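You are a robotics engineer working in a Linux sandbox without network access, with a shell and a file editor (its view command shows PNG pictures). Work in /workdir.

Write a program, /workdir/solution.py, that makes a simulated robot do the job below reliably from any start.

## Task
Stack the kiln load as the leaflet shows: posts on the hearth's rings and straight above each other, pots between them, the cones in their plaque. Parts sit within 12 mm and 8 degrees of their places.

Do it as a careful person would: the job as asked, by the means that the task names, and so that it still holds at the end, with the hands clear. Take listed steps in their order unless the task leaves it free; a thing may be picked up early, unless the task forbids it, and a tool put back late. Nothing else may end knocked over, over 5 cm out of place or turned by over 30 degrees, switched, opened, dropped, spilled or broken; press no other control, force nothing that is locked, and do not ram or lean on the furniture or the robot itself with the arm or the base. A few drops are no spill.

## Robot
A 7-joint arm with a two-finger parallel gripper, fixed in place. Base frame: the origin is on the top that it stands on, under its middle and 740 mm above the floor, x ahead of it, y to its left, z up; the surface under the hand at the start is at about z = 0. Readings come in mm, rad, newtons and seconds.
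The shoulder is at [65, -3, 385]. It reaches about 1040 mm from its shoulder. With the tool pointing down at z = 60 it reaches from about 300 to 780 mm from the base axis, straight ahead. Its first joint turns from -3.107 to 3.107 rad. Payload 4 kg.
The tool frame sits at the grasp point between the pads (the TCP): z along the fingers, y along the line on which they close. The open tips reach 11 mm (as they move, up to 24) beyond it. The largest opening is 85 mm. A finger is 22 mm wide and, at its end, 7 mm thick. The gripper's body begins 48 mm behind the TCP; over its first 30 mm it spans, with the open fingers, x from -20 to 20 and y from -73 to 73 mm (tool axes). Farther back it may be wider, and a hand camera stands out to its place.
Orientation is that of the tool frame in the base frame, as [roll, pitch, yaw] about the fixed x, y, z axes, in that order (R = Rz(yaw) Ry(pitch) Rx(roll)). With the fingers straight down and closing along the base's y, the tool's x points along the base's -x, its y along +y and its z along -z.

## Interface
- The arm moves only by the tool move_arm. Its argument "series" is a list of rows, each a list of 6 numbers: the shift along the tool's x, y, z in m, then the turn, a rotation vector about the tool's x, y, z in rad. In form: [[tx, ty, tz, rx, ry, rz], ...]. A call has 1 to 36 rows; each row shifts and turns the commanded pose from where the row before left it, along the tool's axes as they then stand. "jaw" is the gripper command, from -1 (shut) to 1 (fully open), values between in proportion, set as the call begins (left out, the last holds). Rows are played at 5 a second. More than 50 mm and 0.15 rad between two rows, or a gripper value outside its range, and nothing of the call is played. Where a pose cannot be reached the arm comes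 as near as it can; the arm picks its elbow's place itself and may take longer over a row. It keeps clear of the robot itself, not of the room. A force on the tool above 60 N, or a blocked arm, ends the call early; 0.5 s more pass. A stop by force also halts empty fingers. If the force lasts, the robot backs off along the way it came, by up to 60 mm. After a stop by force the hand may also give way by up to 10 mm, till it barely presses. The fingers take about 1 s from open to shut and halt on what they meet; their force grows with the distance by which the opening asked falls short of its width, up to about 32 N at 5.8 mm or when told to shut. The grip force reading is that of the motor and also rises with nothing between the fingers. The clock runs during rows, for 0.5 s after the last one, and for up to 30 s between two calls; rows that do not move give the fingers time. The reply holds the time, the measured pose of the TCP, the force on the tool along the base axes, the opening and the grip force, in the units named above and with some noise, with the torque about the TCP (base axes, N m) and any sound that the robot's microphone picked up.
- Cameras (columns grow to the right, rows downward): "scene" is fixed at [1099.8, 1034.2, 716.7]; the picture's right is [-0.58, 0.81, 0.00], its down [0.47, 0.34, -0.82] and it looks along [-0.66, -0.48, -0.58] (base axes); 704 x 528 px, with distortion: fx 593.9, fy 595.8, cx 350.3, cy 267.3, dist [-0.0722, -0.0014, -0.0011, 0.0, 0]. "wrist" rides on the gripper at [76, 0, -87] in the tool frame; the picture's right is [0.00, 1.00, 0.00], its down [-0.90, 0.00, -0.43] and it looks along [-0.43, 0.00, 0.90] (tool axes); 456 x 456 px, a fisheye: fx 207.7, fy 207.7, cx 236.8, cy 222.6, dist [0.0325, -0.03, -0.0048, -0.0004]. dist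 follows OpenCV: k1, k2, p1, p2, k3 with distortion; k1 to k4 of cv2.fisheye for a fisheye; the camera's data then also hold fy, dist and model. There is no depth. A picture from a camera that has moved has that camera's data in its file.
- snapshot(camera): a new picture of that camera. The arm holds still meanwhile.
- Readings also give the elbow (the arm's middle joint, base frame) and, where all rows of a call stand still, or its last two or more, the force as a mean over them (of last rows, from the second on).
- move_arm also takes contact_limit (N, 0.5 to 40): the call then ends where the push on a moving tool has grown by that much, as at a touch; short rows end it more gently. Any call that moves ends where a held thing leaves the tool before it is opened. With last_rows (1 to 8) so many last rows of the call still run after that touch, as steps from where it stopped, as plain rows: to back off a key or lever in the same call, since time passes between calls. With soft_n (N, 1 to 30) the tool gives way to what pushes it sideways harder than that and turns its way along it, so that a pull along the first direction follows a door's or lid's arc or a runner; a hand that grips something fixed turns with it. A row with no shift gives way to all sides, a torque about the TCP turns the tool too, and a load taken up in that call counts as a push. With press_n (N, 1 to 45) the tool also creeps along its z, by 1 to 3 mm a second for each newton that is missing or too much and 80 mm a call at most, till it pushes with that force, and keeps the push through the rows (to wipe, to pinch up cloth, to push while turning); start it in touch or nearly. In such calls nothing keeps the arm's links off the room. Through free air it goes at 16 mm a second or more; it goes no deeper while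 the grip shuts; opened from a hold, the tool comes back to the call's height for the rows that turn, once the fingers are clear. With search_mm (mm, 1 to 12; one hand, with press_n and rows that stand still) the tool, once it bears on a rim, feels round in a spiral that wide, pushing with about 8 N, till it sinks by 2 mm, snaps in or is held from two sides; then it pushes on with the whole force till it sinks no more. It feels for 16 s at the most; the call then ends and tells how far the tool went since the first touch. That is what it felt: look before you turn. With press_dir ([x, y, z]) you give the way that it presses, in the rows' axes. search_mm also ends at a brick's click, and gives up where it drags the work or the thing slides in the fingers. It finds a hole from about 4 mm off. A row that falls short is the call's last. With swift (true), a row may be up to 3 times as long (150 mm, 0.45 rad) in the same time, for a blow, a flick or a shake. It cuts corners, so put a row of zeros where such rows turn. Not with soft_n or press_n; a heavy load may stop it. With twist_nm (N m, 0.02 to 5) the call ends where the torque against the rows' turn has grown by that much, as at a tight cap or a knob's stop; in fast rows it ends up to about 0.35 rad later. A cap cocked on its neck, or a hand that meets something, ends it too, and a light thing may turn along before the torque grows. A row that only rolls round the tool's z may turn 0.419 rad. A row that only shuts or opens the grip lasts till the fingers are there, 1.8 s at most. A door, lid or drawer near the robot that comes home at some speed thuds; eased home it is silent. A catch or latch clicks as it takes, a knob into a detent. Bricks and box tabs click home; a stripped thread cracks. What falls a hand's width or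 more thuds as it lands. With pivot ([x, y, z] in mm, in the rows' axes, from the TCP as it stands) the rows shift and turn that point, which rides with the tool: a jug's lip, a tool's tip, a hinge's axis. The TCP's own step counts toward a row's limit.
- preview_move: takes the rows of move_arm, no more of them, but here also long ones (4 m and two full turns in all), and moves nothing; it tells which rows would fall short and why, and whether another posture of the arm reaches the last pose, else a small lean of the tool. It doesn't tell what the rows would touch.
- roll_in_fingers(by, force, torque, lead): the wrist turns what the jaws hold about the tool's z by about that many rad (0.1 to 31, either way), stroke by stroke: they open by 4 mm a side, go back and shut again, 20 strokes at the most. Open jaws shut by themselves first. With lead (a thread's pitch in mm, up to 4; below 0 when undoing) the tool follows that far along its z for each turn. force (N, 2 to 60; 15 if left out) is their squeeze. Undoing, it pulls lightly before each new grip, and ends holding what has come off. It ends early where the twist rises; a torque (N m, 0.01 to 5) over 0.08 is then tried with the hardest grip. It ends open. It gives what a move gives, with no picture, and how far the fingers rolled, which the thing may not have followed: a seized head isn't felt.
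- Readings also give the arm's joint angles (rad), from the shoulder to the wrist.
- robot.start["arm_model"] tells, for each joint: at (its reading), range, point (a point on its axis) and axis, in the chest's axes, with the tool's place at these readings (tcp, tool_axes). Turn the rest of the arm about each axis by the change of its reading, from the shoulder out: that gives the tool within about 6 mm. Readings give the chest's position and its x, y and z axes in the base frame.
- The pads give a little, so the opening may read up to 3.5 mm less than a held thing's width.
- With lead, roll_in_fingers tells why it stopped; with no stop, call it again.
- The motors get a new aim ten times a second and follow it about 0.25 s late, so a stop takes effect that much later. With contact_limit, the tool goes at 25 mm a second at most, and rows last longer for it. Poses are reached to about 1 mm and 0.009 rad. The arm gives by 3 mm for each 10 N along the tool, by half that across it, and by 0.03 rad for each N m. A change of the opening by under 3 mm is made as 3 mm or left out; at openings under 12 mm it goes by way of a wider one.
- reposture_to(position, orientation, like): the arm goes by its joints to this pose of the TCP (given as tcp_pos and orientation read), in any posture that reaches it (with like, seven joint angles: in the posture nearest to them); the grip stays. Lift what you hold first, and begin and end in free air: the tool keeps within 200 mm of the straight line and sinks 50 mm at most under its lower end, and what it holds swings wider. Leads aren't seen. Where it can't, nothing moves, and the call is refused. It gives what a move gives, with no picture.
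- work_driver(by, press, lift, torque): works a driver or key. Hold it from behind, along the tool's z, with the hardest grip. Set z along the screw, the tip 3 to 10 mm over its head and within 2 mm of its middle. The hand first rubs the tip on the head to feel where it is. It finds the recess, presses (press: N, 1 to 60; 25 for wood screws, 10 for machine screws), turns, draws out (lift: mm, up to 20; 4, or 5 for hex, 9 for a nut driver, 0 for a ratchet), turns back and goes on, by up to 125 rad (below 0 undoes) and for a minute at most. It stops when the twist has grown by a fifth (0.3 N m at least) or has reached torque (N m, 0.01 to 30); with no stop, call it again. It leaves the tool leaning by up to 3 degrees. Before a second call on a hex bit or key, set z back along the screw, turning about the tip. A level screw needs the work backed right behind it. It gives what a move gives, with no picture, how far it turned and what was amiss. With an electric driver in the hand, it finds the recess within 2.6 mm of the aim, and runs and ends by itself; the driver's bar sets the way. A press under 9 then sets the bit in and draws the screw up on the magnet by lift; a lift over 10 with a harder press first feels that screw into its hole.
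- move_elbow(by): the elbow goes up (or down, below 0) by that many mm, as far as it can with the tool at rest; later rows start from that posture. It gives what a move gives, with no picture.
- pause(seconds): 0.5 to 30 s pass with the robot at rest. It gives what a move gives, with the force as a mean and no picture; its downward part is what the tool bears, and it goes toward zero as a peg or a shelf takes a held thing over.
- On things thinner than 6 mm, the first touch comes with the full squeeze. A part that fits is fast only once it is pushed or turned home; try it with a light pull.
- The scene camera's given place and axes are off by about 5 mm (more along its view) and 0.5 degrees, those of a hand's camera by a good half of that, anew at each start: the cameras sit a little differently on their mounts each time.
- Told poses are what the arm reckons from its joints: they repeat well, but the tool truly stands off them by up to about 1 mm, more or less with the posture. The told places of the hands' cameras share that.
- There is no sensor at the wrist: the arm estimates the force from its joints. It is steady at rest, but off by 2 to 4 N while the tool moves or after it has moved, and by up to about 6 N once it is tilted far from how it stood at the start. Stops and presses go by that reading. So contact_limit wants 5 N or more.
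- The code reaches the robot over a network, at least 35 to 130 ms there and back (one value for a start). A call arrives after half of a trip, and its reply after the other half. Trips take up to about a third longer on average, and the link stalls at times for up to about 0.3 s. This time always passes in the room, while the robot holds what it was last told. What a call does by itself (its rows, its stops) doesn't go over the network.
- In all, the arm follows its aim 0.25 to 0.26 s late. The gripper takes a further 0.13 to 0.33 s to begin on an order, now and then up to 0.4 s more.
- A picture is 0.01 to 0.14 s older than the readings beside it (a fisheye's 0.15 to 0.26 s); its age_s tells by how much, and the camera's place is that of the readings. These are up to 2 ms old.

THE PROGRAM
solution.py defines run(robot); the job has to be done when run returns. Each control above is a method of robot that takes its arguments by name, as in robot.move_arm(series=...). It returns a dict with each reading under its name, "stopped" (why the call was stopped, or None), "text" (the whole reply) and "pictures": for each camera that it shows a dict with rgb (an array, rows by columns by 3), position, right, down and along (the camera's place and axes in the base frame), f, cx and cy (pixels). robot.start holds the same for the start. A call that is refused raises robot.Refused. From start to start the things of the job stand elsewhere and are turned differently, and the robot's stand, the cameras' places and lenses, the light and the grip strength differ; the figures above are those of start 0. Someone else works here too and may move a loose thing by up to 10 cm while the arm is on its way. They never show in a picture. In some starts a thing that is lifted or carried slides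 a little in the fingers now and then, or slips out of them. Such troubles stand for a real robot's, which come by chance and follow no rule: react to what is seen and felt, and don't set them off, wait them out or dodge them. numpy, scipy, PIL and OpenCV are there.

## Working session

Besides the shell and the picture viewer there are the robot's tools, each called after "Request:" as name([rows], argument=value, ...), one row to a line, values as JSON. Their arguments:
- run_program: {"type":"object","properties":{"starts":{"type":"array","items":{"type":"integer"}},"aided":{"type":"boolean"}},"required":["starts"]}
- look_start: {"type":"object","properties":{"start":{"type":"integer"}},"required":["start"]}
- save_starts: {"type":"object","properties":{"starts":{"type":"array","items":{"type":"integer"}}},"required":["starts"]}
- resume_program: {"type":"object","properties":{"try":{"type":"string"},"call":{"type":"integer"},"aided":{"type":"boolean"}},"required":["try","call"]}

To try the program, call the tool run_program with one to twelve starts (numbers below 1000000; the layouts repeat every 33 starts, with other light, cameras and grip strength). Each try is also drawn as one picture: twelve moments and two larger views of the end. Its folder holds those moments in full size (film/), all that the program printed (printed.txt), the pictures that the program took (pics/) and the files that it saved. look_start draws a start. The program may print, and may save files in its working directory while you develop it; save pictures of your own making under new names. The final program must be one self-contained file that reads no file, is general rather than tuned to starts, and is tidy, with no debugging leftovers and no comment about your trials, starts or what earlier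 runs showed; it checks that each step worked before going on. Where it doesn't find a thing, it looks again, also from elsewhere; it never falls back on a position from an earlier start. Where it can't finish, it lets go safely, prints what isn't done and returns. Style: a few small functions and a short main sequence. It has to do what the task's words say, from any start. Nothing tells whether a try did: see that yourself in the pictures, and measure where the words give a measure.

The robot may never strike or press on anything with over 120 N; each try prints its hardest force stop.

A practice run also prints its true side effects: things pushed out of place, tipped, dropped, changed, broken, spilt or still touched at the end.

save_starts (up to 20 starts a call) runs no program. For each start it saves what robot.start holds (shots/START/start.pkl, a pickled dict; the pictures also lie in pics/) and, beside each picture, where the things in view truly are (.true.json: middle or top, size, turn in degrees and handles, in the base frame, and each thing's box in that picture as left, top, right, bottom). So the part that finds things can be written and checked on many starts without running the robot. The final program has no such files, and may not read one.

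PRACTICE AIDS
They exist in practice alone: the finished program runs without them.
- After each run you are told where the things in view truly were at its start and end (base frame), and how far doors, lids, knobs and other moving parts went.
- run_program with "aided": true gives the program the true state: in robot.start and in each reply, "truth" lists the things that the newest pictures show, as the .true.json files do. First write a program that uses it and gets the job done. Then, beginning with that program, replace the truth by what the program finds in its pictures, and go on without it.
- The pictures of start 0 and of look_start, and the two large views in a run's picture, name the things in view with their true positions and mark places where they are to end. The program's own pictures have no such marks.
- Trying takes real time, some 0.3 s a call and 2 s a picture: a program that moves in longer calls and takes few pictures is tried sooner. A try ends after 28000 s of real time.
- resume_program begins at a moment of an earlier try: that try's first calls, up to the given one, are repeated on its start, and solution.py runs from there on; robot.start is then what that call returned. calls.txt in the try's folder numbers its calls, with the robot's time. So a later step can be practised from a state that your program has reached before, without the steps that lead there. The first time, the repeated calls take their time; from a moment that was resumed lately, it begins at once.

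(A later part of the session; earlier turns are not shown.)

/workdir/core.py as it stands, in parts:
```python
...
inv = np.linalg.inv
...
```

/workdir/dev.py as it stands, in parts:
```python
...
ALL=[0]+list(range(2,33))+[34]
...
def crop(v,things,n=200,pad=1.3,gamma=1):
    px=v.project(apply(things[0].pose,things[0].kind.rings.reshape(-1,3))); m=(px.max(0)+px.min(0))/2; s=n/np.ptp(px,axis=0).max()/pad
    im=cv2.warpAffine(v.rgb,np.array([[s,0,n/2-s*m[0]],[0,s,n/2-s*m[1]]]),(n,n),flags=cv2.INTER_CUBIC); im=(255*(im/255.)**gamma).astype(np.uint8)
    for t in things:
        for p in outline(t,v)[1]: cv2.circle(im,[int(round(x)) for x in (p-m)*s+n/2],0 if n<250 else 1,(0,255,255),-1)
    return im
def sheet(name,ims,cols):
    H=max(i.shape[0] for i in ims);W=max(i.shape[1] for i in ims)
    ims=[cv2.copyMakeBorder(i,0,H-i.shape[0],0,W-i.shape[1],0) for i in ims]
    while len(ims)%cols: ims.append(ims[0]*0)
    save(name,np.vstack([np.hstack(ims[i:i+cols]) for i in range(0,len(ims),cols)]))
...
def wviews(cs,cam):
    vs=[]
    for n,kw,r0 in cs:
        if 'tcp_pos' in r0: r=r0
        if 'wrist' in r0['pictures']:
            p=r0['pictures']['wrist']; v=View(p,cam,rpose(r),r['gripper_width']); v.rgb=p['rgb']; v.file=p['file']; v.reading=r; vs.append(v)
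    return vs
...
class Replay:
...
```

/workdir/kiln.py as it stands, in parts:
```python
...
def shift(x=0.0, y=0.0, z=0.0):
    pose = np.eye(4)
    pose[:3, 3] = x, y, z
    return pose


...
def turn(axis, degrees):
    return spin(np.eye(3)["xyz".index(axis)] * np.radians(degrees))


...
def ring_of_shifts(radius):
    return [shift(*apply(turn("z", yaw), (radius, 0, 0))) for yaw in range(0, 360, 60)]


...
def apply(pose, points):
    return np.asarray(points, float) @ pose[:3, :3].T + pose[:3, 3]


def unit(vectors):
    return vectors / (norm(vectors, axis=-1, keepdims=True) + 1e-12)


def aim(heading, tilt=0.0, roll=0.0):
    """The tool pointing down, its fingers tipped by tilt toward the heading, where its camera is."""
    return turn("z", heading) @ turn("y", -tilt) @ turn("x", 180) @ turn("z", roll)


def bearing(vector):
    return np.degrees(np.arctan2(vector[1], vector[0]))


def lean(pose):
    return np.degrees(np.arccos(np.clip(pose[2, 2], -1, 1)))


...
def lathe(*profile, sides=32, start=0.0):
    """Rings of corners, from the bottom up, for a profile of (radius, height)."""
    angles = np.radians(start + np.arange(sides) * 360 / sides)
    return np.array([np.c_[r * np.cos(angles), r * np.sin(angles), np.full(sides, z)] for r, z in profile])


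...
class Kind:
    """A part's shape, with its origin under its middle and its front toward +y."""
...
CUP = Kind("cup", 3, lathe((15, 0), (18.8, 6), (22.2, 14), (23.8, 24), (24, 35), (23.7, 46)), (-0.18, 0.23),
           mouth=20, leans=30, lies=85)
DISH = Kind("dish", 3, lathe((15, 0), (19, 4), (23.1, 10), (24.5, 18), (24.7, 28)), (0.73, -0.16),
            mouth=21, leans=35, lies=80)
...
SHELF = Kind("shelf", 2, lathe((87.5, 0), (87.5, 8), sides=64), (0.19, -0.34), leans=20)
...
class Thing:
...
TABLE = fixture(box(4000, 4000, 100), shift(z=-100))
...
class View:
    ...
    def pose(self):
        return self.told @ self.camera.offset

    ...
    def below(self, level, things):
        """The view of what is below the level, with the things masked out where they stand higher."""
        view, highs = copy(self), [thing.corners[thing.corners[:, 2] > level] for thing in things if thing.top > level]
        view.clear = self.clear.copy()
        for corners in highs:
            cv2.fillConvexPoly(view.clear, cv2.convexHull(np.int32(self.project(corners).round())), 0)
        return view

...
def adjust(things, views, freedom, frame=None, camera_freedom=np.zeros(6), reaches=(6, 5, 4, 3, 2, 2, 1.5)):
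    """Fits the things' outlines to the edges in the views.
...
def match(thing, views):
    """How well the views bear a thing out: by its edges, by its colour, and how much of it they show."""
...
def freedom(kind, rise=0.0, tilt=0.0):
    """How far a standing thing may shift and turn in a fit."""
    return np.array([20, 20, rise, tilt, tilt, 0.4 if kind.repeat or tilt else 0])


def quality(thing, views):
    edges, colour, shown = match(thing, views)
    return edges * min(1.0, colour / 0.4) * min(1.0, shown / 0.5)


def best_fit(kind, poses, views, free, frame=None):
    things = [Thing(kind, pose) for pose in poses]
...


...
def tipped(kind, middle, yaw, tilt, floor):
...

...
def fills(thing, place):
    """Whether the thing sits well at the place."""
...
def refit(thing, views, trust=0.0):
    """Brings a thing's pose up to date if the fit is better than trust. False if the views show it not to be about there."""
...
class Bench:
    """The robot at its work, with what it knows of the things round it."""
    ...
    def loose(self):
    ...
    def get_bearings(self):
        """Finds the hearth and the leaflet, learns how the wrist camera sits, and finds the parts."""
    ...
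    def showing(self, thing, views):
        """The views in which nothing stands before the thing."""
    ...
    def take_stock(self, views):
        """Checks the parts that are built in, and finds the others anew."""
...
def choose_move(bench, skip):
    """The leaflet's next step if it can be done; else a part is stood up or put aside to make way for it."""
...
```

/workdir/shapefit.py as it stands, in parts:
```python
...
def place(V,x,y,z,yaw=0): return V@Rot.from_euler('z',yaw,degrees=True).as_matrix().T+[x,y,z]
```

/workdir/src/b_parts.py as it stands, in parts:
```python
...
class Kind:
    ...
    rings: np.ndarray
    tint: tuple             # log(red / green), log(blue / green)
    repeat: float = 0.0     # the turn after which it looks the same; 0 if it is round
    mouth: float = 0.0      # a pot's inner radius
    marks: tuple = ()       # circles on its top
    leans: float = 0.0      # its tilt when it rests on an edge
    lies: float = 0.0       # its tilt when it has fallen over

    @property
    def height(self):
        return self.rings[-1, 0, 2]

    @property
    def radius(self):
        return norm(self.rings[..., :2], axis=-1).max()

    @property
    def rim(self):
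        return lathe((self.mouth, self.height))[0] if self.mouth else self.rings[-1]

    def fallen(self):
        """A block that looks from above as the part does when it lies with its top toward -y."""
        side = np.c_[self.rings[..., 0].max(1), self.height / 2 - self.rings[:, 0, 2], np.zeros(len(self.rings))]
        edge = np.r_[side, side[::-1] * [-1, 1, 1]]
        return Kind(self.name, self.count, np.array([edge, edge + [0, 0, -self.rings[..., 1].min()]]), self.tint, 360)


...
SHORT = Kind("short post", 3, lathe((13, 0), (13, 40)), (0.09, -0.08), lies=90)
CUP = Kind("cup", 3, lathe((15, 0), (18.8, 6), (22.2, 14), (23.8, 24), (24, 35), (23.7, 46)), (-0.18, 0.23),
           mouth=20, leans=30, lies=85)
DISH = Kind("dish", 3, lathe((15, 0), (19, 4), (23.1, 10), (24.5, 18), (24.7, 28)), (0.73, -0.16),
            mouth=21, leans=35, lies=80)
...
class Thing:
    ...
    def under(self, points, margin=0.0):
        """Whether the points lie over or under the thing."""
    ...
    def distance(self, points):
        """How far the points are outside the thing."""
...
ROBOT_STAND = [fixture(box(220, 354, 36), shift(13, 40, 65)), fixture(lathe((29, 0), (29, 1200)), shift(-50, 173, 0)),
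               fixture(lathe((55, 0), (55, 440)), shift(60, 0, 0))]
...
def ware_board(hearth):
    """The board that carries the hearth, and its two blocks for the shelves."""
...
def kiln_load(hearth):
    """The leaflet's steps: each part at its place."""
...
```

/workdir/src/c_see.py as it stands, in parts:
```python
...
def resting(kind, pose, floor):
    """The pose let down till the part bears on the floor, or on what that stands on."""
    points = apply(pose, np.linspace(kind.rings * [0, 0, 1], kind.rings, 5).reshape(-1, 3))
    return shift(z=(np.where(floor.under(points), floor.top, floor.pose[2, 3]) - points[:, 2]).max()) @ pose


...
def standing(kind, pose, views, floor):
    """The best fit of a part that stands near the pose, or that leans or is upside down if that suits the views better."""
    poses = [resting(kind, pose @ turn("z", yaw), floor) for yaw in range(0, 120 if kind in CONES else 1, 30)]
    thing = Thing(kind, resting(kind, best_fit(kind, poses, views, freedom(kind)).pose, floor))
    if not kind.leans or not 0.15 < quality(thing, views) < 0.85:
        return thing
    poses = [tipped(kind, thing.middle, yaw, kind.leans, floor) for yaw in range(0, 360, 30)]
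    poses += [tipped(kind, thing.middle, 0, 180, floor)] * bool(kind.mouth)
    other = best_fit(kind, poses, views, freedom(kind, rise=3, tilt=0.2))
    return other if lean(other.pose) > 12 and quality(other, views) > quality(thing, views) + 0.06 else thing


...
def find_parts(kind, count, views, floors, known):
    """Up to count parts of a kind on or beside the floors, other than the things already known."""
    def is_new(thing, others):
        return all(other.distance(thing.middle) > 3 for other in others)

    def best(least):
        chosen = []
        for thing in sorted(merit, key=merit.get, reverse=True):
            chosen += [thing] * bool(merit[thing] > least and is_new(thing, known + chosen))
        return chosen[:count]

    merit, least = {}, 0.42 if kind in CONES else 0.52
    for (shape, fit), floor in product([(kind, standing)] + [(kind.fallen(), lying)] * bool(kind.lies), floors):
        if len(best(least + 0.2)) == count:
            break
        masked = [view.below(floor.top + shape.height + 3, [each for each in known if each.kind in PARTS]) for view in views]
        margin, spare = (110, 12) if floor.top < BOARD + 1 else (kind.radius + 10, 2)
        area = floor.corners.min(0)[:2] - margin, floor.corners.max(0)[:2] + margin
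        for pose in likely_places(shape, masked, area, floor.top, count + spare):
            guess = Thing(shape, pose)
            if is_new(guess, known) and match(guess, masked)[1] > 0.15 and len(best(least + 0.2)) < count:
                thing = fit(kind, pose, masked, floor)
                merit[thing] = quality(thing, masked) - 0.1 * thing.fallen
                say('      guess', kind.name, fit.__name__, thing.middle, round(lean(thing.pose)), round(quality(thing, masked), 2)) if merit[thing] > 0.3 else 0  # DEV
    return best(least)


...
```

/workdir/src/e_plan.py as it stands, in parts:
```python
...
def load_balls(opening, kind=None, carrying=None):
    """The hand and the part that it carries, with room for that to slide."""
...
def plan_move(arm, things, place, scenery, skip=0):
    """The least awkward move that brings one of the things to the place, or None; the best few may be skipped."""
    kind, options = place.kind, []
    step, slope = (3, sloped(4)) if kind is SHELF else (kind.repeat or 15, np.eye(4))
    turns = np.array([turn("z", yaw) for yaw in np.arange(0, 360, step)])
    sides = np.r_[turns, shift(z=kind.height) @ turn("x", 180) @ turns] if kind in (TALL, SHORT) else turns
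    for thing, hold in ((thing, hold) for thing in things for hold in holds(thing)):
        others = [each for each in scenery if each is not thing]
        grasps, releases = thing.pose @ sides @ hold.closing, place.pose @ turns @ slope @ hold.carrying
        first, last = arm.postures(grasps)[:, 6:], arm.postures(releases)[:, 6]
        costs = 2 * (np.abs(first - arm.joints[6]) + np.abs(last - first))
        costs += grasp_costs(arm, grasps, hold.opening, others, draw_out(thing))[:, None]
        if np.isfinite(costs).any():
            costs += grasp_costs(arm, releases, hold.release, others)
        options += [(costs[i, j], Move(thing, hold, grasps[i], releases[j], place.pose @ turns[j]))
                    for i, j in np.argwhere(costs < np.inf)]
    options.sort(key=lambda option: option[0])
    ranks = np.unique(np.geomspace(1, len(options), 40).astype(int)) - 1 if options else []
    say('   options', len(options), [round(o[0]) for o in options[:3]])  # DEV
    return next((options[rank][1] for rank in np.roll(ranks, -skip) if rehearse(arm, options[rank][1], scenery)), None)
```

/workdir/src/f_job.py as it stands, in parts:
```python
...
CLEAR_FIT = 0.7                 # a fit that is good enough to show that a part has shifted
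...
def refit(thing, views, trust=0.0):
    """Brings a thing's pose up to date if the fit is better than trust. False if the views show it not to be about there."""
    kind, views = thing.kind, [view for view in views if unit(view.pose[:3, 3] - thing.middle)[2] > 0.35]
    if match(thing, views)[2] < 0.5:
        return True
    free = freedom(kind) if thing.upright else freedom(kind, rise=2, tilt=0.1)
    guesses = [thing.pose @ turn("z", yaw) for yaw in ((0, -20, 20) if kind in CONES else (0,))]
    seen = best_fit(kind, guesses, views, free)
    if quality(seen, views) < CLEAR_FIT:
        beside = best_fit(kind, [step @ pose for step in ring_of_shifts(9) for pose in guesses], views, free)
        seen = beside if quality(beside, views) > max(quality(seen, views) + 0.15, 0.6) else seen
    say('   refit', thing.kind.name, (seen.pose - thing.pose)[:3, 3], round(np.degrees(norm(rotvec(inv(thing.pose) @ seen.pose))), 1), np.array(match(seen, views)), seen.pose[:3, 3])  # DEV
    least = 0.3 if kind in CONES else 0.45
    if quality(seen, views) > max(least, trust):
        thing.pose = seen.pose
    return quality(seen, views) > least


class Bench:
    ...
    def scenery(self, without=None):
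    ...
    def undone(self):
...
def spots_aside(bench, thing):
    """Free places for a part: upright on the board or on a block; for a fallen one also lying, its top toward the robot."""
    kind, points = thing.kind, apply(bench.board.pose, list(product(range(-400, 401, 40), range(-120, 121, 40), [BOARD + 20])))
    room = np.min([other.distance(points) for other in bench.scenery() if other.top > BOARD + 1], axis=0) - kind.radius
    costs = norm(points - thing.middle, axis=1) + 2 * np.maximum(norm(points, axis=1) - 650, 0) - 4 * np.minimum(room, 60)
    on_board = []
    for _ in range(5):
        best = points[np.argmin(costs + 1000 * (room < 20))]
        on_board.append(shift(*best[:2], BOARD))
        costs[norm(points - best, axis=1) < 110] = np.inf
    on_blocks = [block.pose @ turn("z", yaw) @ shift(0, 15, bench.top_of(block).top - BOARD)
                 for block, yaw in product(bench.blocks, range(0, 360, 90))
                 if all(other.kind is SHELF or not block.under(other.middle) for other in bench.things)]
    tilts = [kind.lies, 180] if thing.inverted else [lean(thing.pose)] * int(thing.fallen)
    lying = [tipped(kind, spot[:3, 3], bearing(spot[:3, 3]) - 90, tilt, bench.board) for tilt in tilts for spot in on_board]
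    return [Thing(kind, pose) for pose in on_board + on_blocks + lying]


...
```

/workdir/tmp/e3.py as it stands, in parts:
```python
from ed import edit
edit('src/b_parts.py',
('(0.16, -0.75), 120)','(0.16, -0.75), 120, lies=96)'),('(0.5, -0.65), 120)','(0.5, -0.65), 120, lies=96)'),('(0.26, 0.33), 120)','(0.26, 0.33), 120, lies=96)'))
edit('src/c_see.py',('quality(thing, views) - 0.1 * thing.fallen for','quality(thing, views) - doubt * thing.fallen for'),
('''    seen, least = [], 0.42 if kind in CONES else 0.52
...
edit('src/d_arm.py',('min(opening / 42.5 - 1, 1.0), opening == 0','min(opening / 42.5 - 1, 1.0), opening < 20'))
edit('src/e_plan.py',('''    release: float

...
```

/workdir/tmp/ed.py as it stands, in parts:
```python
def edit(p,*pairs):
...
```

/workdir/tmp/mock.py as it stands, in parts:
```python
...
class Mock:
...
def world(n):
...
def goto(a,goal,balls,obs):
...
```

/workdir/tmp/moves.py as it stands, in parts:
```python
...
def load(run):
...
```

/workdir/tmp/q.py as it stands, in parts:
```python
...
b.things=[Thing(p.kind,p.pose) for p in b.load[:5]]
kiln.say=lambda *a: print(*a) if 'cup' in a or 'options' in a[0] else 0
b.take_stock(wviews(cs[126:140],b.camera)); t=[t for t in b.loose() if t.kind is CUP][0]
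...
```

```bash
cd /workdir; sed -i "s/if 'cup' in a or/if str(a[1])=='cup' or/" tmp/q.py; OMP_NUM_THREADS=1 python tmp/q.py 2>&1 | cut -c1-200
```

```text
   refit cup [0.42 0.19 0.  ] 0.0 [0.96 0.92 3.  ] [350.7  453.29  48.  ]
   refit cup [0.8  0.46 0.  ] 0.0 [0.96 0.91 3.35] [305.58 374.75  48.  ]
      guess cup standing [734.76 262.22  26.31] 173 0.68
      guess cup standing [170.08 561.15  34.55] 36 0.33
      guess cup standing [720.07 269.59  31.83] 16 0.52
      guess cup lying [737.61 259.78  23.29] 83 0.69
      guess cup lying [756.89 253.03  21.26] 61 0.54
      guess cup lying [723.8  268.15  26.41] 85 0.71
   found cup [723.8  268.15  26.41] 85 0.43
   refit cup [-0.17 -1.44 -1.6 ] 2.9 [0.24 0.87 2.  ] [702.49 275.52  22.64]
False [723.8  268.15  26.41] 84.59620663731775
STEP cup [395.78 374.3   48.  ] 0 1 0
   options 0 []
   options 0 []
   options 0 []
   options 0 []
   options 0 []
   options 0 []
   options 12 [234, 244, 248]
cup [  0. 396.  60.] 0 tilts 19 75 1 s
STEP cup [395.78 374.3   48.  ] 0 1 1
   options 1491 [38, 43, 44]
cup [396. 374.  48.] 0 tilts 30 30 1 s
```

```bash
cd /workdir; cat > tmp/q.py <<'EOF'
from dev import *
import kiln
kiln.say=lambda *a:0
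r=Replay('025_start2016'); cs=r.cs
b=Bench(r); V=wviews(cs[:40],b.camera)[:5]; b.survey=lambda l: V[1:5]; b.arm.get_ready=lambda:0; b.get_bearings()
vs=wviews(cs[126:146],b.camera); sh=[t for t in b.things if t.kind is SHELF]
M=[v.below(49,sh) for v in vs]
t=Thing(CUP,tipped(CUP,(735,261,0),0,180,TABLE)); print(t.middle,[np.round(match(t,[v]),2) for v in M])
adjust([t],M[4:],freedom(CUP,3,.2)); print(t.middle,lean(t.pose),[np.round(match(t,[v]),2) for v in M],quality(t,M[:4]))
u=Thing(CUP,t.pose); adjust([u],M[:4],freedom(CUP,3,.2)); print(u.middle,lean(u.pose),quality(u,M[:4]))
sheet('a',[crop(v,[t],340,1.8) for v in M[:1]+M[2:]],3)
EOF
OMP_NUM_THREADS=1 python tmp/q.py 2>&1 | cut -c1-250
```

```text
[735. 261.  23.] [array([0.81, 0.84, 0.83]), array([0., 0., 0.]), array([0.85, 0.87, 0.78]), array([0.89, 0.85, 0.77]), array([0.82, 0.9 , 1.  ]), array([0.86, 0.88, 1.  ])]
[736.17 259.24  27.26] 175.21943845359814 [array([0.65, 0.79, 0.83]), array([0., 0., 0.]), array([0.69, 0.85, 0.78]), array([0.71, 0.84, 0.8 ]), array([0.88, 0.9 , 1.  ]), array([0.89, 0.88, 1.  ])] 0.6840889083060481
[735.31 261.8   25.29] 173.05462917636527 0.835236533657723
```

View /workdir/tmp/a.png

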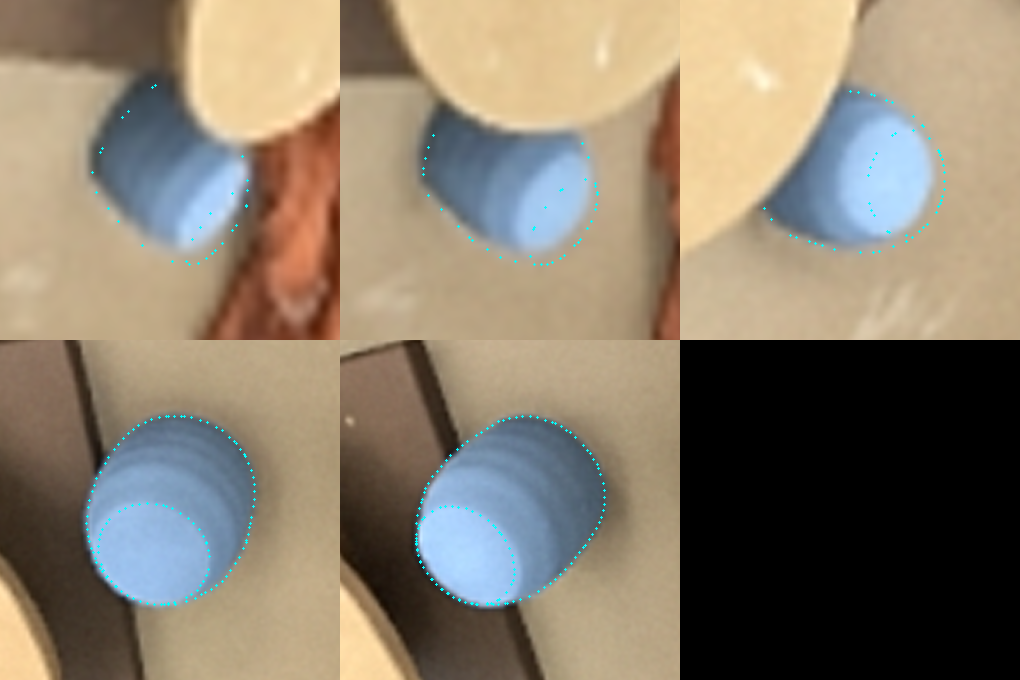

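```bash
cd /workdir; cat > tmp/q2.py <<'EOF'
from dev import *
import kiln
kiln.say=lambda *a:0
r=Replay('025_start2016'); cs=r.cs
b=Bench(r); V=wviews(cs[:40],b.camera)[:5]; b.survey=lambda l: V[1:5]; b.arm.get_ready=lambda:0; b.get_bearings()
vs=wviews(cs[126:171],b.camera); sh=[t for t in b.things if t.kind is SHELF]
M=[v.below(49,sh) for v in vs]; close=M[4:6]+M[10:12]; far=M[:4]+M[6:10]
for r0 in (14,15,15.5,16,17):
  for r1 in (18.8,19.6):
    K=Kind('cup',3,lathe((r0,0),(r1,6),(22.2,14),(23.8,24),(24,35),(23.7,46)),CUP.tint,mouth=20)
    t=Thing(K,tipped(K,(735,261,0),0,180,TABLE)); adjust([t],close,freedom(K)); u=Thing(K,t.pose); adjust([u],far,freedom(K)); w=Thing(K,t.pose); adjust([w],close,freedom(K,3,.2))
    print(r0,r1,t.middle,round(quality(t,close),2),u.middle,round(quality(u,far),2),w.middle,round(lean(w.pose)),round(quality(w,close),2))
EOF
OMP_NUM_THREADS=1 python tmp/q2.py 2>&1 | cut -c1-250
```

```text
14 18.8 [733.19 262.13  23.  ] 0.8 [737.25 260.15  23.  ] 0.81 [736.97 258.71  28.7 ] 174 0.85
14 19.6 [733.54 261.9   23.  ] 0.8 [737.02 260.48  23.  ] 0.81 [737.03 258.99  28.34] 174 0.85
15 18.8 [733.4  262.02  23.  ] 0.81 [736.79 260.74  23.  ] 0.83 [736.22 259.28  27.34] 175 0.89
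15 19.6 [733.54 261.94  23.  ] 0.81 [736.59 261.02  23.  ] 0.84 [736.15 259.43  27.05] 175 0.89
15.5 18.8 [733.64 261.86  23.  ] 0.83 [736.36 261.2   23.  ] 0.85 [735.82 259.66  26.57] 176 0.9
15.5 19.6 [733.71 261.81  23.  ] 0.83 [736.23 261.33  23.  ] 0.86 [735.75 259.74  26.32] 176 0.9
16 18.8 [733.92 261.62  23.  ] 0.86 [736.07 261.58  23.  ] 0.86 [735.38 260.07  25.63] 177 0.92
16 19.6 [733.92 261.58  23.  ] 0.86 [735.92 261.63  23.  ] 0.86 [735.31 260.15  25.44] 177 0.92
17 18.8 [734.5  260.84  23.  ] 0.91 [735.59 262.05  23.  ] 0.82 [734.47 260.9   23.4 ] 179 0.91
17 19.6 [734.47 260.89  23.  ] 0.91 [735.49 261.94  23.  ] 0.84 [734.5  260.83  23.54] 179 0.91
```

```bash
cd /workdir; cat > tmp/q2.py <<'EOF'
from dev import *
import kiln
kiln.say=lambda *a:0
# the scene and wrist pictures of upright dishes seen from low down
r=Replay('025_start2016'); cs=r.cs
b=Bench(r); V=wviews(cs[:40],b.camera)[:5]; b.survey=lambda l: V[1:5]; b.arm.get_ready=lambda:0; b.get_bearings()
vs=wviews(cs,b.camera); D=[t for t in b.things if t.kind is DISH]
pairs=[(t,v) for t in D for v in vs if unit(v.pose[:3,3]-t.middle)[2]<.6 and match(t,[v])[2]>.9 and b.showing(t,[v])]
pairs.sort(key=lambda p:norm(p[1].pose[:3,3]-p[0].middle)); print(len(pairs),[round(norm(v.pose[:3,3]-t.middle)) for t,v in pairs[:8]])
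for r0,r1 in ((13,18),(15,19),(16,19.5),(17,20),(18,20.5),(19,21)):
    K=Kind('dish',3,lathe((r0,0),(r1,4),(23.1,10),(24.5,18),(24.7,28)),DISH.tint,mouth=21)
    print(r0,np.mean([quality(best_fit(K,[t.pose],[v],freedom(K)),[v]) for t,v in pairs[:16]]).round(3))
EOF
OMP_NUM_THREADS=1 python tmp/q2.py 2>&1 | cut -c1-250; python - <<'EOF'
import cv2,numpy as np
im=cv2.imread('/workdir/runs/025_start2016/film.png'); print(im.shape)
EOF
```

```text
13 [309, 347, 370, 404, 419, 469, 518, 534]
13 0.775
15 0.779
16 0.776
17 0.777
18 0.77
19 0.758
(1000, 1280, 3)
```

```bash
cd /workdir; cat > tmp/e.py <<'EOF'
from ed import edit
edit('src/b_parts.py',("lathe((15, 0), (18.8, 6),","lathe((16.7, 0), (19.4, 6),"),("lathe((15, 0), (19, 4),","lathe((16.5, 0), (19.7, 4),"))
edit('src/c_see.py',("np.where(floor.under(points), floor.top","np.where(floor.under(points, -3), floor.top"))
EOF
python tmp/e.py; ./build.sh; cat > tmp/q.py <<'EOF'
from dev import *
import kiln
kiln.say=lambda *a:0
r=Replay('025_start2016'); cs=r.cs
b=Bench(r); V=wviews(cs[:40],b.camera)[:5]; b.survey=lambda l: V[1:5]; b.arm.get_ready=lambda:0; b.get_bearings()
b.things=[Thing(p.kind,p.pose) for p in b.load[:5]]
kiln.say=lambda *a: print(*a) if str(a[1])=='cup' or 'options' in a[0] else 0
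b.take_stock(wviews(cs[126:140],b.camera)); t=[t for t in b.loose() if t.kind is CUP][0]
print(refit(t,wviews(cs[142:146],b.camera)),t.middle,lean(t.pose))
b.arm.reading=cs[138][2]; b.arm.pose=b.arm.measured
for step in range(5):
    t0=time.time(); m=choose_move(b,0); print(m.thing.kind.name,m.goal[:3,3].round(),round(lean(m.goal)),'tilts',round(180-lean(m.grasp)),round(180-lean(m.release)),round(time.time()-t0),'s'); m.thing.pose=m.goal
    if fills(t,b.load[5]): break
EOF
OMP_NUM_THREADS=1 python tmp/q.py 2>&1 | cut -c1-200; grep -n "floor.under\|box(50, 50, 1)" src/*.py
```

```text
   refit cup [0.49 0.15 0.  ] 0.0 [0.96 0.92 3.  ] [350.74 453.27  48.  ]
   refit cup [0.84 0.33 0.  ] 0.0 [0.95 0.91 3.34] [305.62 374.63  48.  ]
      guess cup standing [734.83 262.66  25.15] 177 0.65
      guess cup standing [170.55 560.55  36.7 ] 36 0.34
      guess cup standing [720.68 269.62  31.  ] 15 0.51
      guess cup lying [738.78 259.57  22.9 ] 85 0.7
      guess cup lying [760.88 251.42  21.93] 68 0.52
      guess cup lying [728.59 265.61  30.16] 97 0.68
   found cup [738.78 259.57  22.9 ] 85 0.41
   refit cup [-2.51  0.48 -4.71] 4.0 [0.55 0.87 2.  ] [756.51 249.33  16.14]
True [736.54 260.15  19.75] 80.98050220488857
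STEP cup [395.77 374.33  48.  ] 0 1 0
   options 0 []
   options 0 []
   options 0 []
   options 0 []
   options 0 []
   options 0 []
   options 0 []
   options 0 []
   options 0 []
   options 0 []
   options 0 []
   options 0 []
   options 0 []
   options 0 []
   options 0 []
   options 0 []
   options 0 []
   options 0 []
   options 0 []
Traceback (most recent call last):
  File "/workdir/tmp/q.py", line 12, in <module>
    t0=time.time(); m=choose_move(b,0); print(m.thing.kind.name,m.goal[:3,3].round(),round(lean(m.goal)),'tilts',round(180-lean(m.grasp)),round(180-lean(m.release)),round(time.time()-t0),'s'); m.thing
                      ~~~~~~~~~~~^^^^^
  File "/workdir/kiln.py", line 1036, in choose_move
    raise Trouble(f"no {place.kind.name} was found that can be brought to its place")
kiln.Trouble: no cup was found that can be brought to its place
src/c_see.py:219:    return shift(z=(np.where(floor.under(points, -3), floor.top, floor.pose[2, 3]) - points[:, 2]).max()) @ pose
src/f_job.py:135:        return [self.board, *raised, *(fixture(box(50, 50, 1), place.pose @ shift(z=-1)) for place in due)]
```

```bash
cd /workdir; sed -i 's/view.below(floor.top + shape.height + 3,/view.below(floor.top + 0.7 * shape.height,/' src/c_see.py; ./build.sh; OMP_NUM_THREADS=1 python tmp/q.py 2>&1 | cut -c1-200 | uniq -c
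```

```text
      1    refit cup [0.48 0.17 0.  ] 0.0 [0.96 0.92 3.  ] [350.73 453.28  48.  ]
      1    refit cup [0.84 0.33 0.  ] 0.0 [0.95 0.91 3.34] [305.62 374.62  48.  ]
      1       guess cup standing [730.22 266.82  23.  ] 0 0.81
      1    found cup [730.22 266.82  23.  ] 0 0.6
      1    refit cup [ 8.37 -9.98  0.  ] 0.0 [0.63 0.89 2.  ] [738.59 256.84   0.  ]
      1 True [738.59 256.84  23.  ] 0.0
      1 STEP cup [395.77 374.31  48.  ] 0 1 1
      1    options 735 [10, 10, 11]
      1 cup [396. 374.  48.] 0 tilts 15 15 0 s
```

```bash
cd /workdir; cat > tmp/e.py <<'EOF'
from ed import edit
edit('src/f_job.py',
("""    if quality(seen, views) < CLEAR_FIT:
        beside = best_fit(kind, [step @ pose for step in ring_of_shifts(9) for pose in guesses], views, free)
        seen = beside if quality(beside, views) > max(quality(seen, views) + 0.15, 0.6) else seen
""","""    if quality(seen, views) < 0.8:
        guesses = [step @ pose for step in ring_of_shifts(9) for pose in guesses]
        other = best_fit(kind, guesses + [seen.pose @ kind.flip] * bool(kind.mouth), views, free)
        seen = other if quality(other, views) > max(quality(seen, views) + 0.15, 0.6) else seen
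"""))
edit('src/b_parts.py',
("""    def fallen(self):
        \"\"\"A block""","""    @property
    def flip(self):
        return shift(z=self.height) @ turn("x", 180)

    def fallen(self):
        \"\"\"A block"""))
edit('src/e_plan.py',("""shift(z=kind.height) @ turn("x", 180) @ turns]""","kind.flip @ turns]"))
edit('src/c_see.py',("[tipped(kind, thing.middle, 0, 180, floor)] * bool","[thing.pose @ kind.flip] * bool"))
EOF
python tmp/e.py; ./build.sh; OMP_NUM_THREADS=1 python tmp/q.py 2>&1 | cut -c1-200 | uniq -c
cat > tmp/inverted.py <<'EOF'
import sys; sys.path.insert(0,'tmp')
from mock import *
rng=np.random.default_rng(int(sys.argv[1])); kiln.say=lambda *a:0; T0=time.time()
while time.time()-T0<float(sys.argv[2]):
    n=int(rng.choice(ALL)); H,things,fx=world(n); b=Bench(Mock(n)); b.hearth=H; b.board,*b.blocks=ware_board(H.pose); b.fixtures=[TABLE,*ROBOT_STAND,H,b.board,*b.blocks,fx[-1]]; b.load=kiln_load(H.pose)
    k=int(rng.choice([3,4,5,10,11,12])); place=b.load[k]; loose=list(things)
    for p in b.load[:k]:
        c=[t for t in loose if t.kind is p.kind]; loose.remove(max(c,key=lambda t:norm(t.middle)) if p.kind is SHELF else c[rng.integers(len(c))])
    c=[t for t in loose if t.kind is place.kind]; t=c[rng.integers(len(c))]; b.things=[Thing(p.kind,p.pose) for p in b.load[:k]]+loose
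    for _ in range(200):
        u=Thing(t.kind,tipped(t.kind,t.middle+[*rng.uniform(-50,50,2),0],0,180,b.board))
        gap=min(o.distance(u.corners).min() for o in b.scenery(t) if o is not TABLE and o is not b.board)
        if gap>3 and not H.under(u.middle) and b.board.distance(u.corners).min()>-.1: break
    else: continue
    t.pose=u.pose; goto(b.arm,H.pose@shift(210,10,260)@aim(45,15),load_balls(85),b.scenery()); t0=time.time(); out=[]; start=t.pose[:3,3].round()
    for step in range(12):
        try: m=choose_move(b,0)
        except Trouble: out.append('FAIL'); break
        direct=fills(Thing(m.thing.kind,m.goal),b.undone()[0])
        if not direct or m.thing is t: out.append(f"{m.thing.kind.name[:3]}{'*'*(m.thing is t)} L{lean(m.goal):.0f} t{180-lean(m.grasp):.0f}/{180-lean(m.release):.0f};")
        m.thing.pose=m.goal
        if (direct and m.thing is t): break
    print(n,k,t.kind.name,apply(inv(H.pose),start).round(),f'gap {gap:.0f} {time.time()-t0:.0f}s',*out,flush=True)
EOF
OMP_NUM_THREADS=1 python tmp/inverted.py 1 150 > tmp/mv1.txt 2>&1 & OMP_NUM_THREADS=1 python tmp/inverted.py 2 150 > tmp/mv2.txt 2>&1; wait; cat tmp/mv1.txt tmp/mv2.txt | cut -c1-200 | head -50
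```

```text
      1    refit cup [0.48 0.17 0.  ] 0.0 [0.96 0.92 3.  ] [350.73 453.28  48.  ]
      1    refit cup [0.84 0.33 0.  ] 0.0 [0.95 0.91 3.34] [305.62 374.62  48.  ]
      1       guess cup standing [730.22 266.82  23.  ] 0 0.81
      1    found cup [730.22 266.82  23.  ] 0 0.6
      1    refit cup [ 4.09 -5.8  46.  ] 180.0 [0.91 0.89 2.  ] [734.3  261.02  46.  ]
      1 True [734.3  261.02  23.  ] 180.0
      1 STEP cup [395.77 374.31  48.  ] 0 1 0
     19    options 0 []
      1    options 443 [13, 13, 13]
      1 cup [510. 331.  58.] 180 tilts 30 30 2 s
      1 STEP cup [395.77 374.31  48.  ] 0 1 0
     19    options 0 []
      1    options 1142 [0, 0, 1]
      1 cup [510. 411.  58.] 180 tilts 0 0 3 s
      1 STEP cup [395.77 374.31  48.  ] 0 1 0
     19    options 0 []
      1    options 1119 [0, 0, 1]
      1 cup [550. 331.  58.] 180 tilts 0 0 4 s
      1 STEP cup [395.77 374.31  48.  ] 0 1 0
     19    options 0 []
      1    options 1185 [1, 1, 1]
      1 cup [470. 331.  58.] 180 tilts 0 0 4 s
      1 STEP cup [395.77 374.31  48.  ] 0 1 0
     19    options 0 []
      1    options 1185 [1, 1, 2]
      1 cup [550. 331.  58.] 180 tilts 0 0 4 s
16 10 dish [-277.  -93.   28.] gap 12 41s dis* L180 t0/0; dis* L180 t0/0; dis* L180 t0/0; dis* L180 t0/0; dis* L180 t0/0; dis* L180 t0/0; dis* L180 t0/0; dis* L180 t0/0; dis* L180 t0/0; dis* L180 t0/0
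11 4 cup [ 239. -101.   46.] gap 29 31s cup* L180 t0/0; cup* L180 t0/0; cup* L180 t0/0; cup* L180 t0/0; cup* L180 t0/0; cup* L180 t0/0; cup* L180 t0/0; cup* L180 t0/0; cup* L180 t0/0; cup* L180 t0/0; 
0 11 dish [-392.  226.   28.] gap 47 39s dis* L180 t0/0; dis* L180 t0/0; dis* L180 t0/0; dis* L180 t0/0; dis* L180 t0/0; dis* L180 t0/0; dis* L180 t0/0; dis* L180 t0/0; dis* L180 t0/0; dis* L180 t0/0;
5 3 cup [261.  53.  46.] gap 8 32s cup* L180 t30/30; cup* L180 t0/0; cup* L180 t0/0; cup* L180 t0/0; cup* L180 t0/0; cup* L180 t0/0; cup* L180 t0/0; cup* L180 t0/0; cup* L180 t0/0; cup* L180 t0/0;
4 11 dish [-70. 149.  28.] gap 14 41s dis* L180 t0/0; dis* L180 t0/0; dis* L180 t0/0; dis* L180 t0/0; dis* L180 t0/0; dis* L180 t0/0; dis* L180 t0/0; dis* L180 t0/0; dis* L180 t0/0; dis* L180 t0/0; di
28 4 cup [172.  99.  46.] gap 45 29s cup* L180 t30/30; cup* L180 t0/0; cup* L180 t0/0; cup* L180 t0/0; cup* L180 t0/0; cup* L180 t0/0; cup* L180 t0/0; cup* L180 t0/0; cup* L180 t0/0; cup* L180 t0/0; c
27 11 dish [ 28. 140.  28.] gap 26 44s dis* L180 t0/0; dis* L180 t0/0; dis* L180 t0/0; dis* L180 t0/0; dis* L180 t0/0; dis* L180 t0/0; dis* L180 t0/0; dis* L180 t0/0; dis* L180 t0/0; dis* L180 t0/0; d
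25 5 cup [226.  54.  46.] gap 35 30s cup* L180 t30/30; cup* L180 t0/0; cup* L180 t0/0; cup* L180 t0/0; cup* L180 t0/0; cup* L180 t0/0; cup* L180 t0/0; cup* L180 t0/0; cup* L180 t0/0; cup* L180 t0/0; c
29 11 dish [-174.  117.   28.] gap 23 5s dis* L80 t45/57; dis* L0 t32/65; dis* L0 t15/15;
34 4 cup [232. -32.  46.] gap 11 27s cup* L180 t30/30; cup* L180 t0/0; cup* L180 t0/0; cup* L180 t0/0; cup* L180 t0/0; cup* L180 t0/0; cup* L180 t0/0; cup* L180 t0/0; cup* L180 t0/0; cup* L180 t0/0; c
16 3 cup [231.  42.  46.] gap 3 31s cup* L180 t30/30; cup* L180 t0/0; cup* L180 t0/0; cup* L180 t0/0; cup* L180 t0/0; cup* L180 t0/0; cup* L180 t0/0; cup* L180 t0/0; cup* L180 t0/0; cup* L180 t0/0;
```

```bash
cd /workdir; cat > tmp/e.py <<'EOF'
from ed import edit
edit('src/f_job.py',
("""    tilts = [kind.lies, 180] if thing.inverted else [lean(thing.pose)] * int(thing.fallen)
    lying = [tipped(kind, spot[:3, 3], bearing(spot[:3, 3]) - 90, tilt, bench.board) for tilt in tilts for spot in on_board]
""","""    ways = [(90, kind.lies), (0, 180)] if thing.inverted else [(-90, lean(thing.pose))] * int(thing.fallen)
    lying = [tipped(kind, spot[:3, 3], bearing(spot[:3, 3]) + yaw, tilt, bench.board) for yaw, tilt in ways for spot in on_board]
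"""),
('''"""Free places for a part: upright on the board or on a block; for a fallen one also lying, its top toward the robot."""''',
 '''"""Free places for a part: upright on the board or on a block; for a fallen one also stages on its way there."""'''))
EOF
python tmp/e.py; ./build.sh; OMP_NUM_THREADS=1 python tmp/q.py 2>&1 | cut -c1-200 | uniq -c | grep -v "options"
OMP_NUM_THREADS=1 python tmp/inverted.py 1 120 > tmp/mv1.txt 2>&1 & OMP_NUM_THREADS=1 python tmp/inverted.py 2 120 > tmp/mv2.txt 2>&1; wait; cat tmp/mv1.txt tmp/mv2.txt | cut -c1-170 | head -40
```

```text
      1    refit cup [0.48 0.17 0.  ] 0.0 [0.96 0.92 3.  ] [350.73 453.28  48.  ]
      1    refit cup [0.84 0.33 0.  ] 0.0 [0.95 0.91 3.34] [305.62 374.62  48.  ]
      1       guess cup standing [730.22 266.82  23.  ] 0 0.81
      1    found cup [730.22 266.82  23.  ] 0 0.6
      1    refit cup [ 4.09 -5.8  46.  ] 180.0 [0.91 0.89 2.  ] [734.3  261.02  46.  ]
      1 True [734.3  261.02  23.  ] 180.0
      1 STEP cup [395.77 374.31  48.  ] 0 1 0
      1 cup [491. 318.  34.] 85 tilts 45 50 1 s
      1 STEP cup [395.77 374.31  48.  ] 0 1 0
      1 cup [510. 451.  12.] 0 tilts 25 60 0 s
      1 STEP cup [395.77 374.31  48.  ] 0 1 1
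      1 cup [396. 374.  48.] 0 tilts 0 0 0 s
16 10 dish [-277.  -93.   28.] gap 12 10s dis* L180 t0/0; dis* L80 t45/55; dis* L80 t35/46; dis* L0 t24/60; dis* L0 t0/0;
11 4 cup [ 239. -101.   46.] gap 29 3s cup* L85 t45/50; cup* L0 t10/75; cup* L0 t15/15;
0 11 dish [-392.  226.   28.] gap 47 41s dis* L180 t0/0; dis* L180 t0/0; dis* L180 t0/0; dis* L180 t0/0; dis* L180 t0/0; dis* L180 t0/0; dis* L180 t0/0; dis* L180 t0/0; d
5 3 cup [261.  53.  46.] gap 8 4s cup* L85 t45/50; cup* L0 t10/75; cup* L0 t15/15;
4 11 dish [-70. 149.  28.] gap 14 50s dis* L180 t0/0; dis* L180 t0/0; dis* L180 t0/0; dis* L180 t0/0; dis* L180 t0/0; dis* L180 t0/0; dis* L180 t0/0; dis* L180 t0/0; dis*
15 10 dish [-386.  191.   28.] gap 14 5s dis* L80 t45/57; dis* L0 t20/60; dis* L0 t0/0;
2 5 cup [222. -99.  46.] gap 41 4s cup* L85 t45/50; cup* L85 t16/5; cup* L0 t42/45; cup* L0 t0/0;
29 5 cup [ 238. -110.   46.] gap 26 3s cup* L85 t45/50; cup* L0 t10/75; cup* L0 t0/0;
17 10 dish [-195.  -80.   28.] gap 60 12s dis* L180 t0/0; dis* L80 t45/57; dis* L0 t24/60; dis* L0 t0/0;
28 4 cup [172.  99.  46.] gap 45 4s cup* L85 t45/50; cup* L0 t10/75; cup* L0 t15/15;
27 11 dish [ 28. 140.  28.] gap 26 4s dis* L80 t45/57; dis* L0 t20/60; dis* L0 t0/0;
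25 5 cup [226.  54.  46.] gap 35 3s cup* L85 t45/50; cup* L0 t10/75; cup* L0 t15/15;
29 11 dish [-174.  117.   28.] gap 23 42s dis* L180 t0/0; dis* L180 t0/0; dis* L180 t0/0; dis* L180 t0/0; dis* L180 t0/0; dis* L180 t0/0; dis* L180 t0/0; dis* L180 t0/0; 
34 4 cup [232. -32.  46.] gap 11 5s cup* L85 t45/50; cup* L0 t10/75; cup* L0 t15/15;
16 3 cup [231.  42.  46.] gap 3 5s cup* L85 t45/50; cup* L0 t10/75; cup* L0 t15/15;
30 10 dish [-177.    1.   28.] gap 42 21s dis* L180 t0/0; dis* L180 t0/0; dis* L180 t0/0; dis* L180 t0/0; dis* L80 t45/57; dis* L0 t24/60; dis* L0 t0/0;
17 12 dish [-247.   84.   28.] gap 24 19s dis* L180 t0/0; dis* L180 t0/0; dis* L180 t0/0; dis* L80 t45/57; dis* L0 t24/60; dis* L0 t0/0;
2 4 cup [233. -79.  46.] gap 23 5s cup* L85 t45/50; cup* L85 t16/5; cup* L0 t42/45; cup* L0 t0/0;
9 12 dish [-230. -122.   28.] gap 41 5s dis* L80 t45/57; dis* L0 t5/75; dis* L0 t45/45;
12 4 cup [ 225. -133.   46.] gap 29 3s cup* L85 t45/50; cup* L0 t10/75; cup* L0 t15/15;
4 3 cup [208.   6.  46.] gap 34 5s cup* L85 t45/50; cup* L0 t10/75; cup* L0 t30/30;
4 10 dish [-65. 199.  28.] gap 20 8s dis* L180 t0/0; dis* L80 t45/57; dis* L0 t20/60; dis* L0 t0/0;
```

```bash
cd /workdir; cat > tmp/e.py <<'EOF'
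from ed import edit
edit('src/f_job.py',
("""    ways = [(90, kind.lies), (0, 180)] if thing.inverted else [(-90, lean(thing.pose))] * int(thing.fallen)
""","""    ways = [(-90, lean(thing.pose))] * int(thing.fallen)
    ways = [(yaw, kind.lies) for yaw in (90, 20, 160) if thing.inverted] + ways
"""))
EOF
python tmp/e.py; ./build.sh; grep -n -A22 "^def spots_aside" src/f_job.py
OMP_NUM_THREADS=1 python tmp/inverted.py 1 150 > tmp/mv1.txt 2>&1 & OMP_NUM_THREADS=1 python tmp/inverted.py 2 150 > tmp/mv2.txt 2>&1; wait; cat tmp/mv1.txt tmp/mv2.txt | grep dish | cut -c1-150 | head -40
```

```text
169:def spots_aside(bench, thing):
170-    """Free places for a part: upright on the board or on a block; for a fallen one also stages on its way there."""
171-    kind, points = thing.kind, apply(bench.board.pose, list(product(range(-400, 401, 40), range(-120, 121, 40), [BOARD + 20])))
172-    room = np.min([other.distance(points) for other in bench.scenery() if other.top > BOARD + 1], axis=0) - kind.radius
173-    costs = norm(points - thing.middle, axis=1) + 2 * np.maximum(norm(points, axis=1) - 650, 0) - 4 * np.minimum(room, 60)
174-    on_board = []
175-    for _ in range(5):
176-        best = points[np.argmin(costs + 1000 * (room < 20))]
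177-        on_board.append(shift(*best[:2], BOARD))
178-        costs[norm(points - best, axis=1) < 110] = np.inf
179-    on_blocks = [block.pose @ turn("z", yaw) @ shift(0, 15, bench.top_of(block).top - BOARD)
180-                 for block, yaw in product(bench.blocks, range(0, 360, 90))
181-                 if all(other.kind is SHELF or not block.under(other.middle) for other in bench.things)]
182-    ways = [(-90, lean(thing.pose))] * int(thing.fallen)
183-    ways = [(yaw, kind.lies) for yaw in (90, 20, 160) if thing.inverted] + ways
184-    lying = [tipped(kind, spot[:3, 3], bearing(spot[:3, 3]) + yaw, tilt, bench.board) for yaw, tilt in ways for spot in on_board]
185-    return [Thing(kind, pose) for pose in on_board + on_blocks + lying]
186-
187-
188-def choose_move(bench, skip):
189-    """The leaflet's next step if it can be done; else a part is stood up or put aside to make way for it."""
190-    place, loose = bench.undone()[0], bench.loose()
191-    if place.kind in CONES:
16 10 dish [-277.  -93.   28.] gap 12 6s dis* L80 t45/55; dis* L0 t20/60; dis* L0 t0/0;
0 11 dish [-392.  226.   28.] gap 47 4s dis* L80 t45/55; dis* L0 t20/60; dis* L0 t0/0;
4 11 dish [-70. 149.  28.] gap 14 8s dis* L80 t45/57; dis* L80 t18/18; dis* L0 t32/65; dis* L0 t15/15;
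15 10 dish [-386.  191.   28.] gap 14 4s dis* L80 t45/57; dis* L0 t20/60; dis* L0 t0/0;
17 10 dish [-195.  -80.   28.] gap 60 6s dis* L80 t45/57; dis* L0 t34/60; dis* L0 t15/15;
29 10 dish [-179.   67.   28.] gap 34 7s dis* L80 t45/55; dis* L0 t20/60; dis* L0 t0/0;
32 11 dish [-260.   67.   28.] gap 24 4s dis* L80 t45/57; dis* L0 t20/60; dis* L0 t0/0;
0 11 dish [-337.  185.   28.] gap 9 9s dis* L180 t0/0; dis* L80 t45/55; dis* L0 t20/60; dis* L0 t0/0;
32 10 dish [-256.  -99.   28.] gap 23 3s dis* L80 t45/57; dis* L0 t20/60; dis* L0 t0/0;
9 12 dish [-197.   85.   28.] gap 39 4s dis* L80 t45/57; dis* L0 t24/60; dis* L0 t0/0;
24 10 dish [-257.  -50.   28.] gap 12 5s dis* L80 t45/55; dis* L0 t20/60; dis* L0 t0/0;
31 10 dish [-209.   40.   28.] gap 48 6s dis* L80 t45/55; dis* L0 t24/60; dis* L0 t0/0;
26 12 dish [-296. -113.   28.] gap 13 8s dis* L180 t0/0; dis* L80 t45/55; dis* L0 t20/60; dis* L0 t0/0;
26 11 dish [-224.  -20.   28.] gap 25 8s dis* L80 t45/55; dis* L80 t10/18; dis* L0 t24/60; dis* L0 t0/0;
23 11 dish [-213. -123.   28.] gap 29 6s dis* L80 t45/55; dis* L0 t20/60; dis* L0 t0/0;
27 11 dish [ 28. 140.  28.] gap 26 3s dis* L80 t45/57; dis* L0 t20/60; dis* L0 t0/0;
29 11 dish [-174.  117.   28.] gap 23 6s dis* L80 t45/55; dis* L0 t20/60; dis* L0 t0/0;
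30 10 dish [-177.    1.   28.] gap 42 6s dis* L80 t45/55; dis* L0 t21/65; dis* L0 t15/15;
17 12 dish [-247.   84.   28.] gap 24 7s dis* L80 t45/55; dis* L80 t10/18; dis* L0 t24/60; dis* L0 t0/0;
9 12 dish [-230. -122.   28.] gap 41 6s dis* L80 t45/57; dis* L0 t5/75; dis* L0 t45/45;
4 10 dish [-65. 199.  28.] gap 20 5s dis* L80 t45/55; dis* L0 t20/60; dis* L0 t0/0;
7 10 dish [-259.   69.   28.] gap 26 6s dis* L80 t45/57; dis* L0 t5/75; dis* L0 t45/45;
0 10 dish [-373.  183.   28.] gap 5 4s dis* L80 t45/55; dis* L0 t20/60; dis* L0 t0/0;
13 11 dish [-167.   45.   28.] gap 12 4s dis* L80 t45/57; dis* L0 t20/60; dis* L0 t0/0;
31 11 dish [-223.   15.   28.] gap 29 5s dis* L80 t45/55; dis* L0 t24/60; dis* L0 t0/0;
7 12 dish [-202.  -34.   28.] gap 45 6s dis* L80 t45/57; dis* L0 t5/75; dis* L0 t45/45;
20 11 dish [-174.  -73.   28.] gap 73 5s dis* L80 t45/57; dis* L0 t5/75; dis* L0 t45/45;
2 12 dish [-64. 194.  28.] gap 20 5s dis* L80 t45/55; dis* L80 t18/10; dis* L0 t24/60; dis* L0 t0/0;
13 12 dish [-248.   91.   28.] gap 20 4s dis* L80 t45/57; dis* L0 t20/60; dis* L0 t0/0;
28 11 dish [-331.  231.   28.] gap 53 7s dis* L80 t45/57; dis* L0 t20/60; dis* L0 t0/0;
15 12 dish [-247.   -7.   28.] gap 12 10s dis* L180 t0/0; dis* L80 t45/55; dis* L0 t24/60; dis* L0 t0/0;
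```

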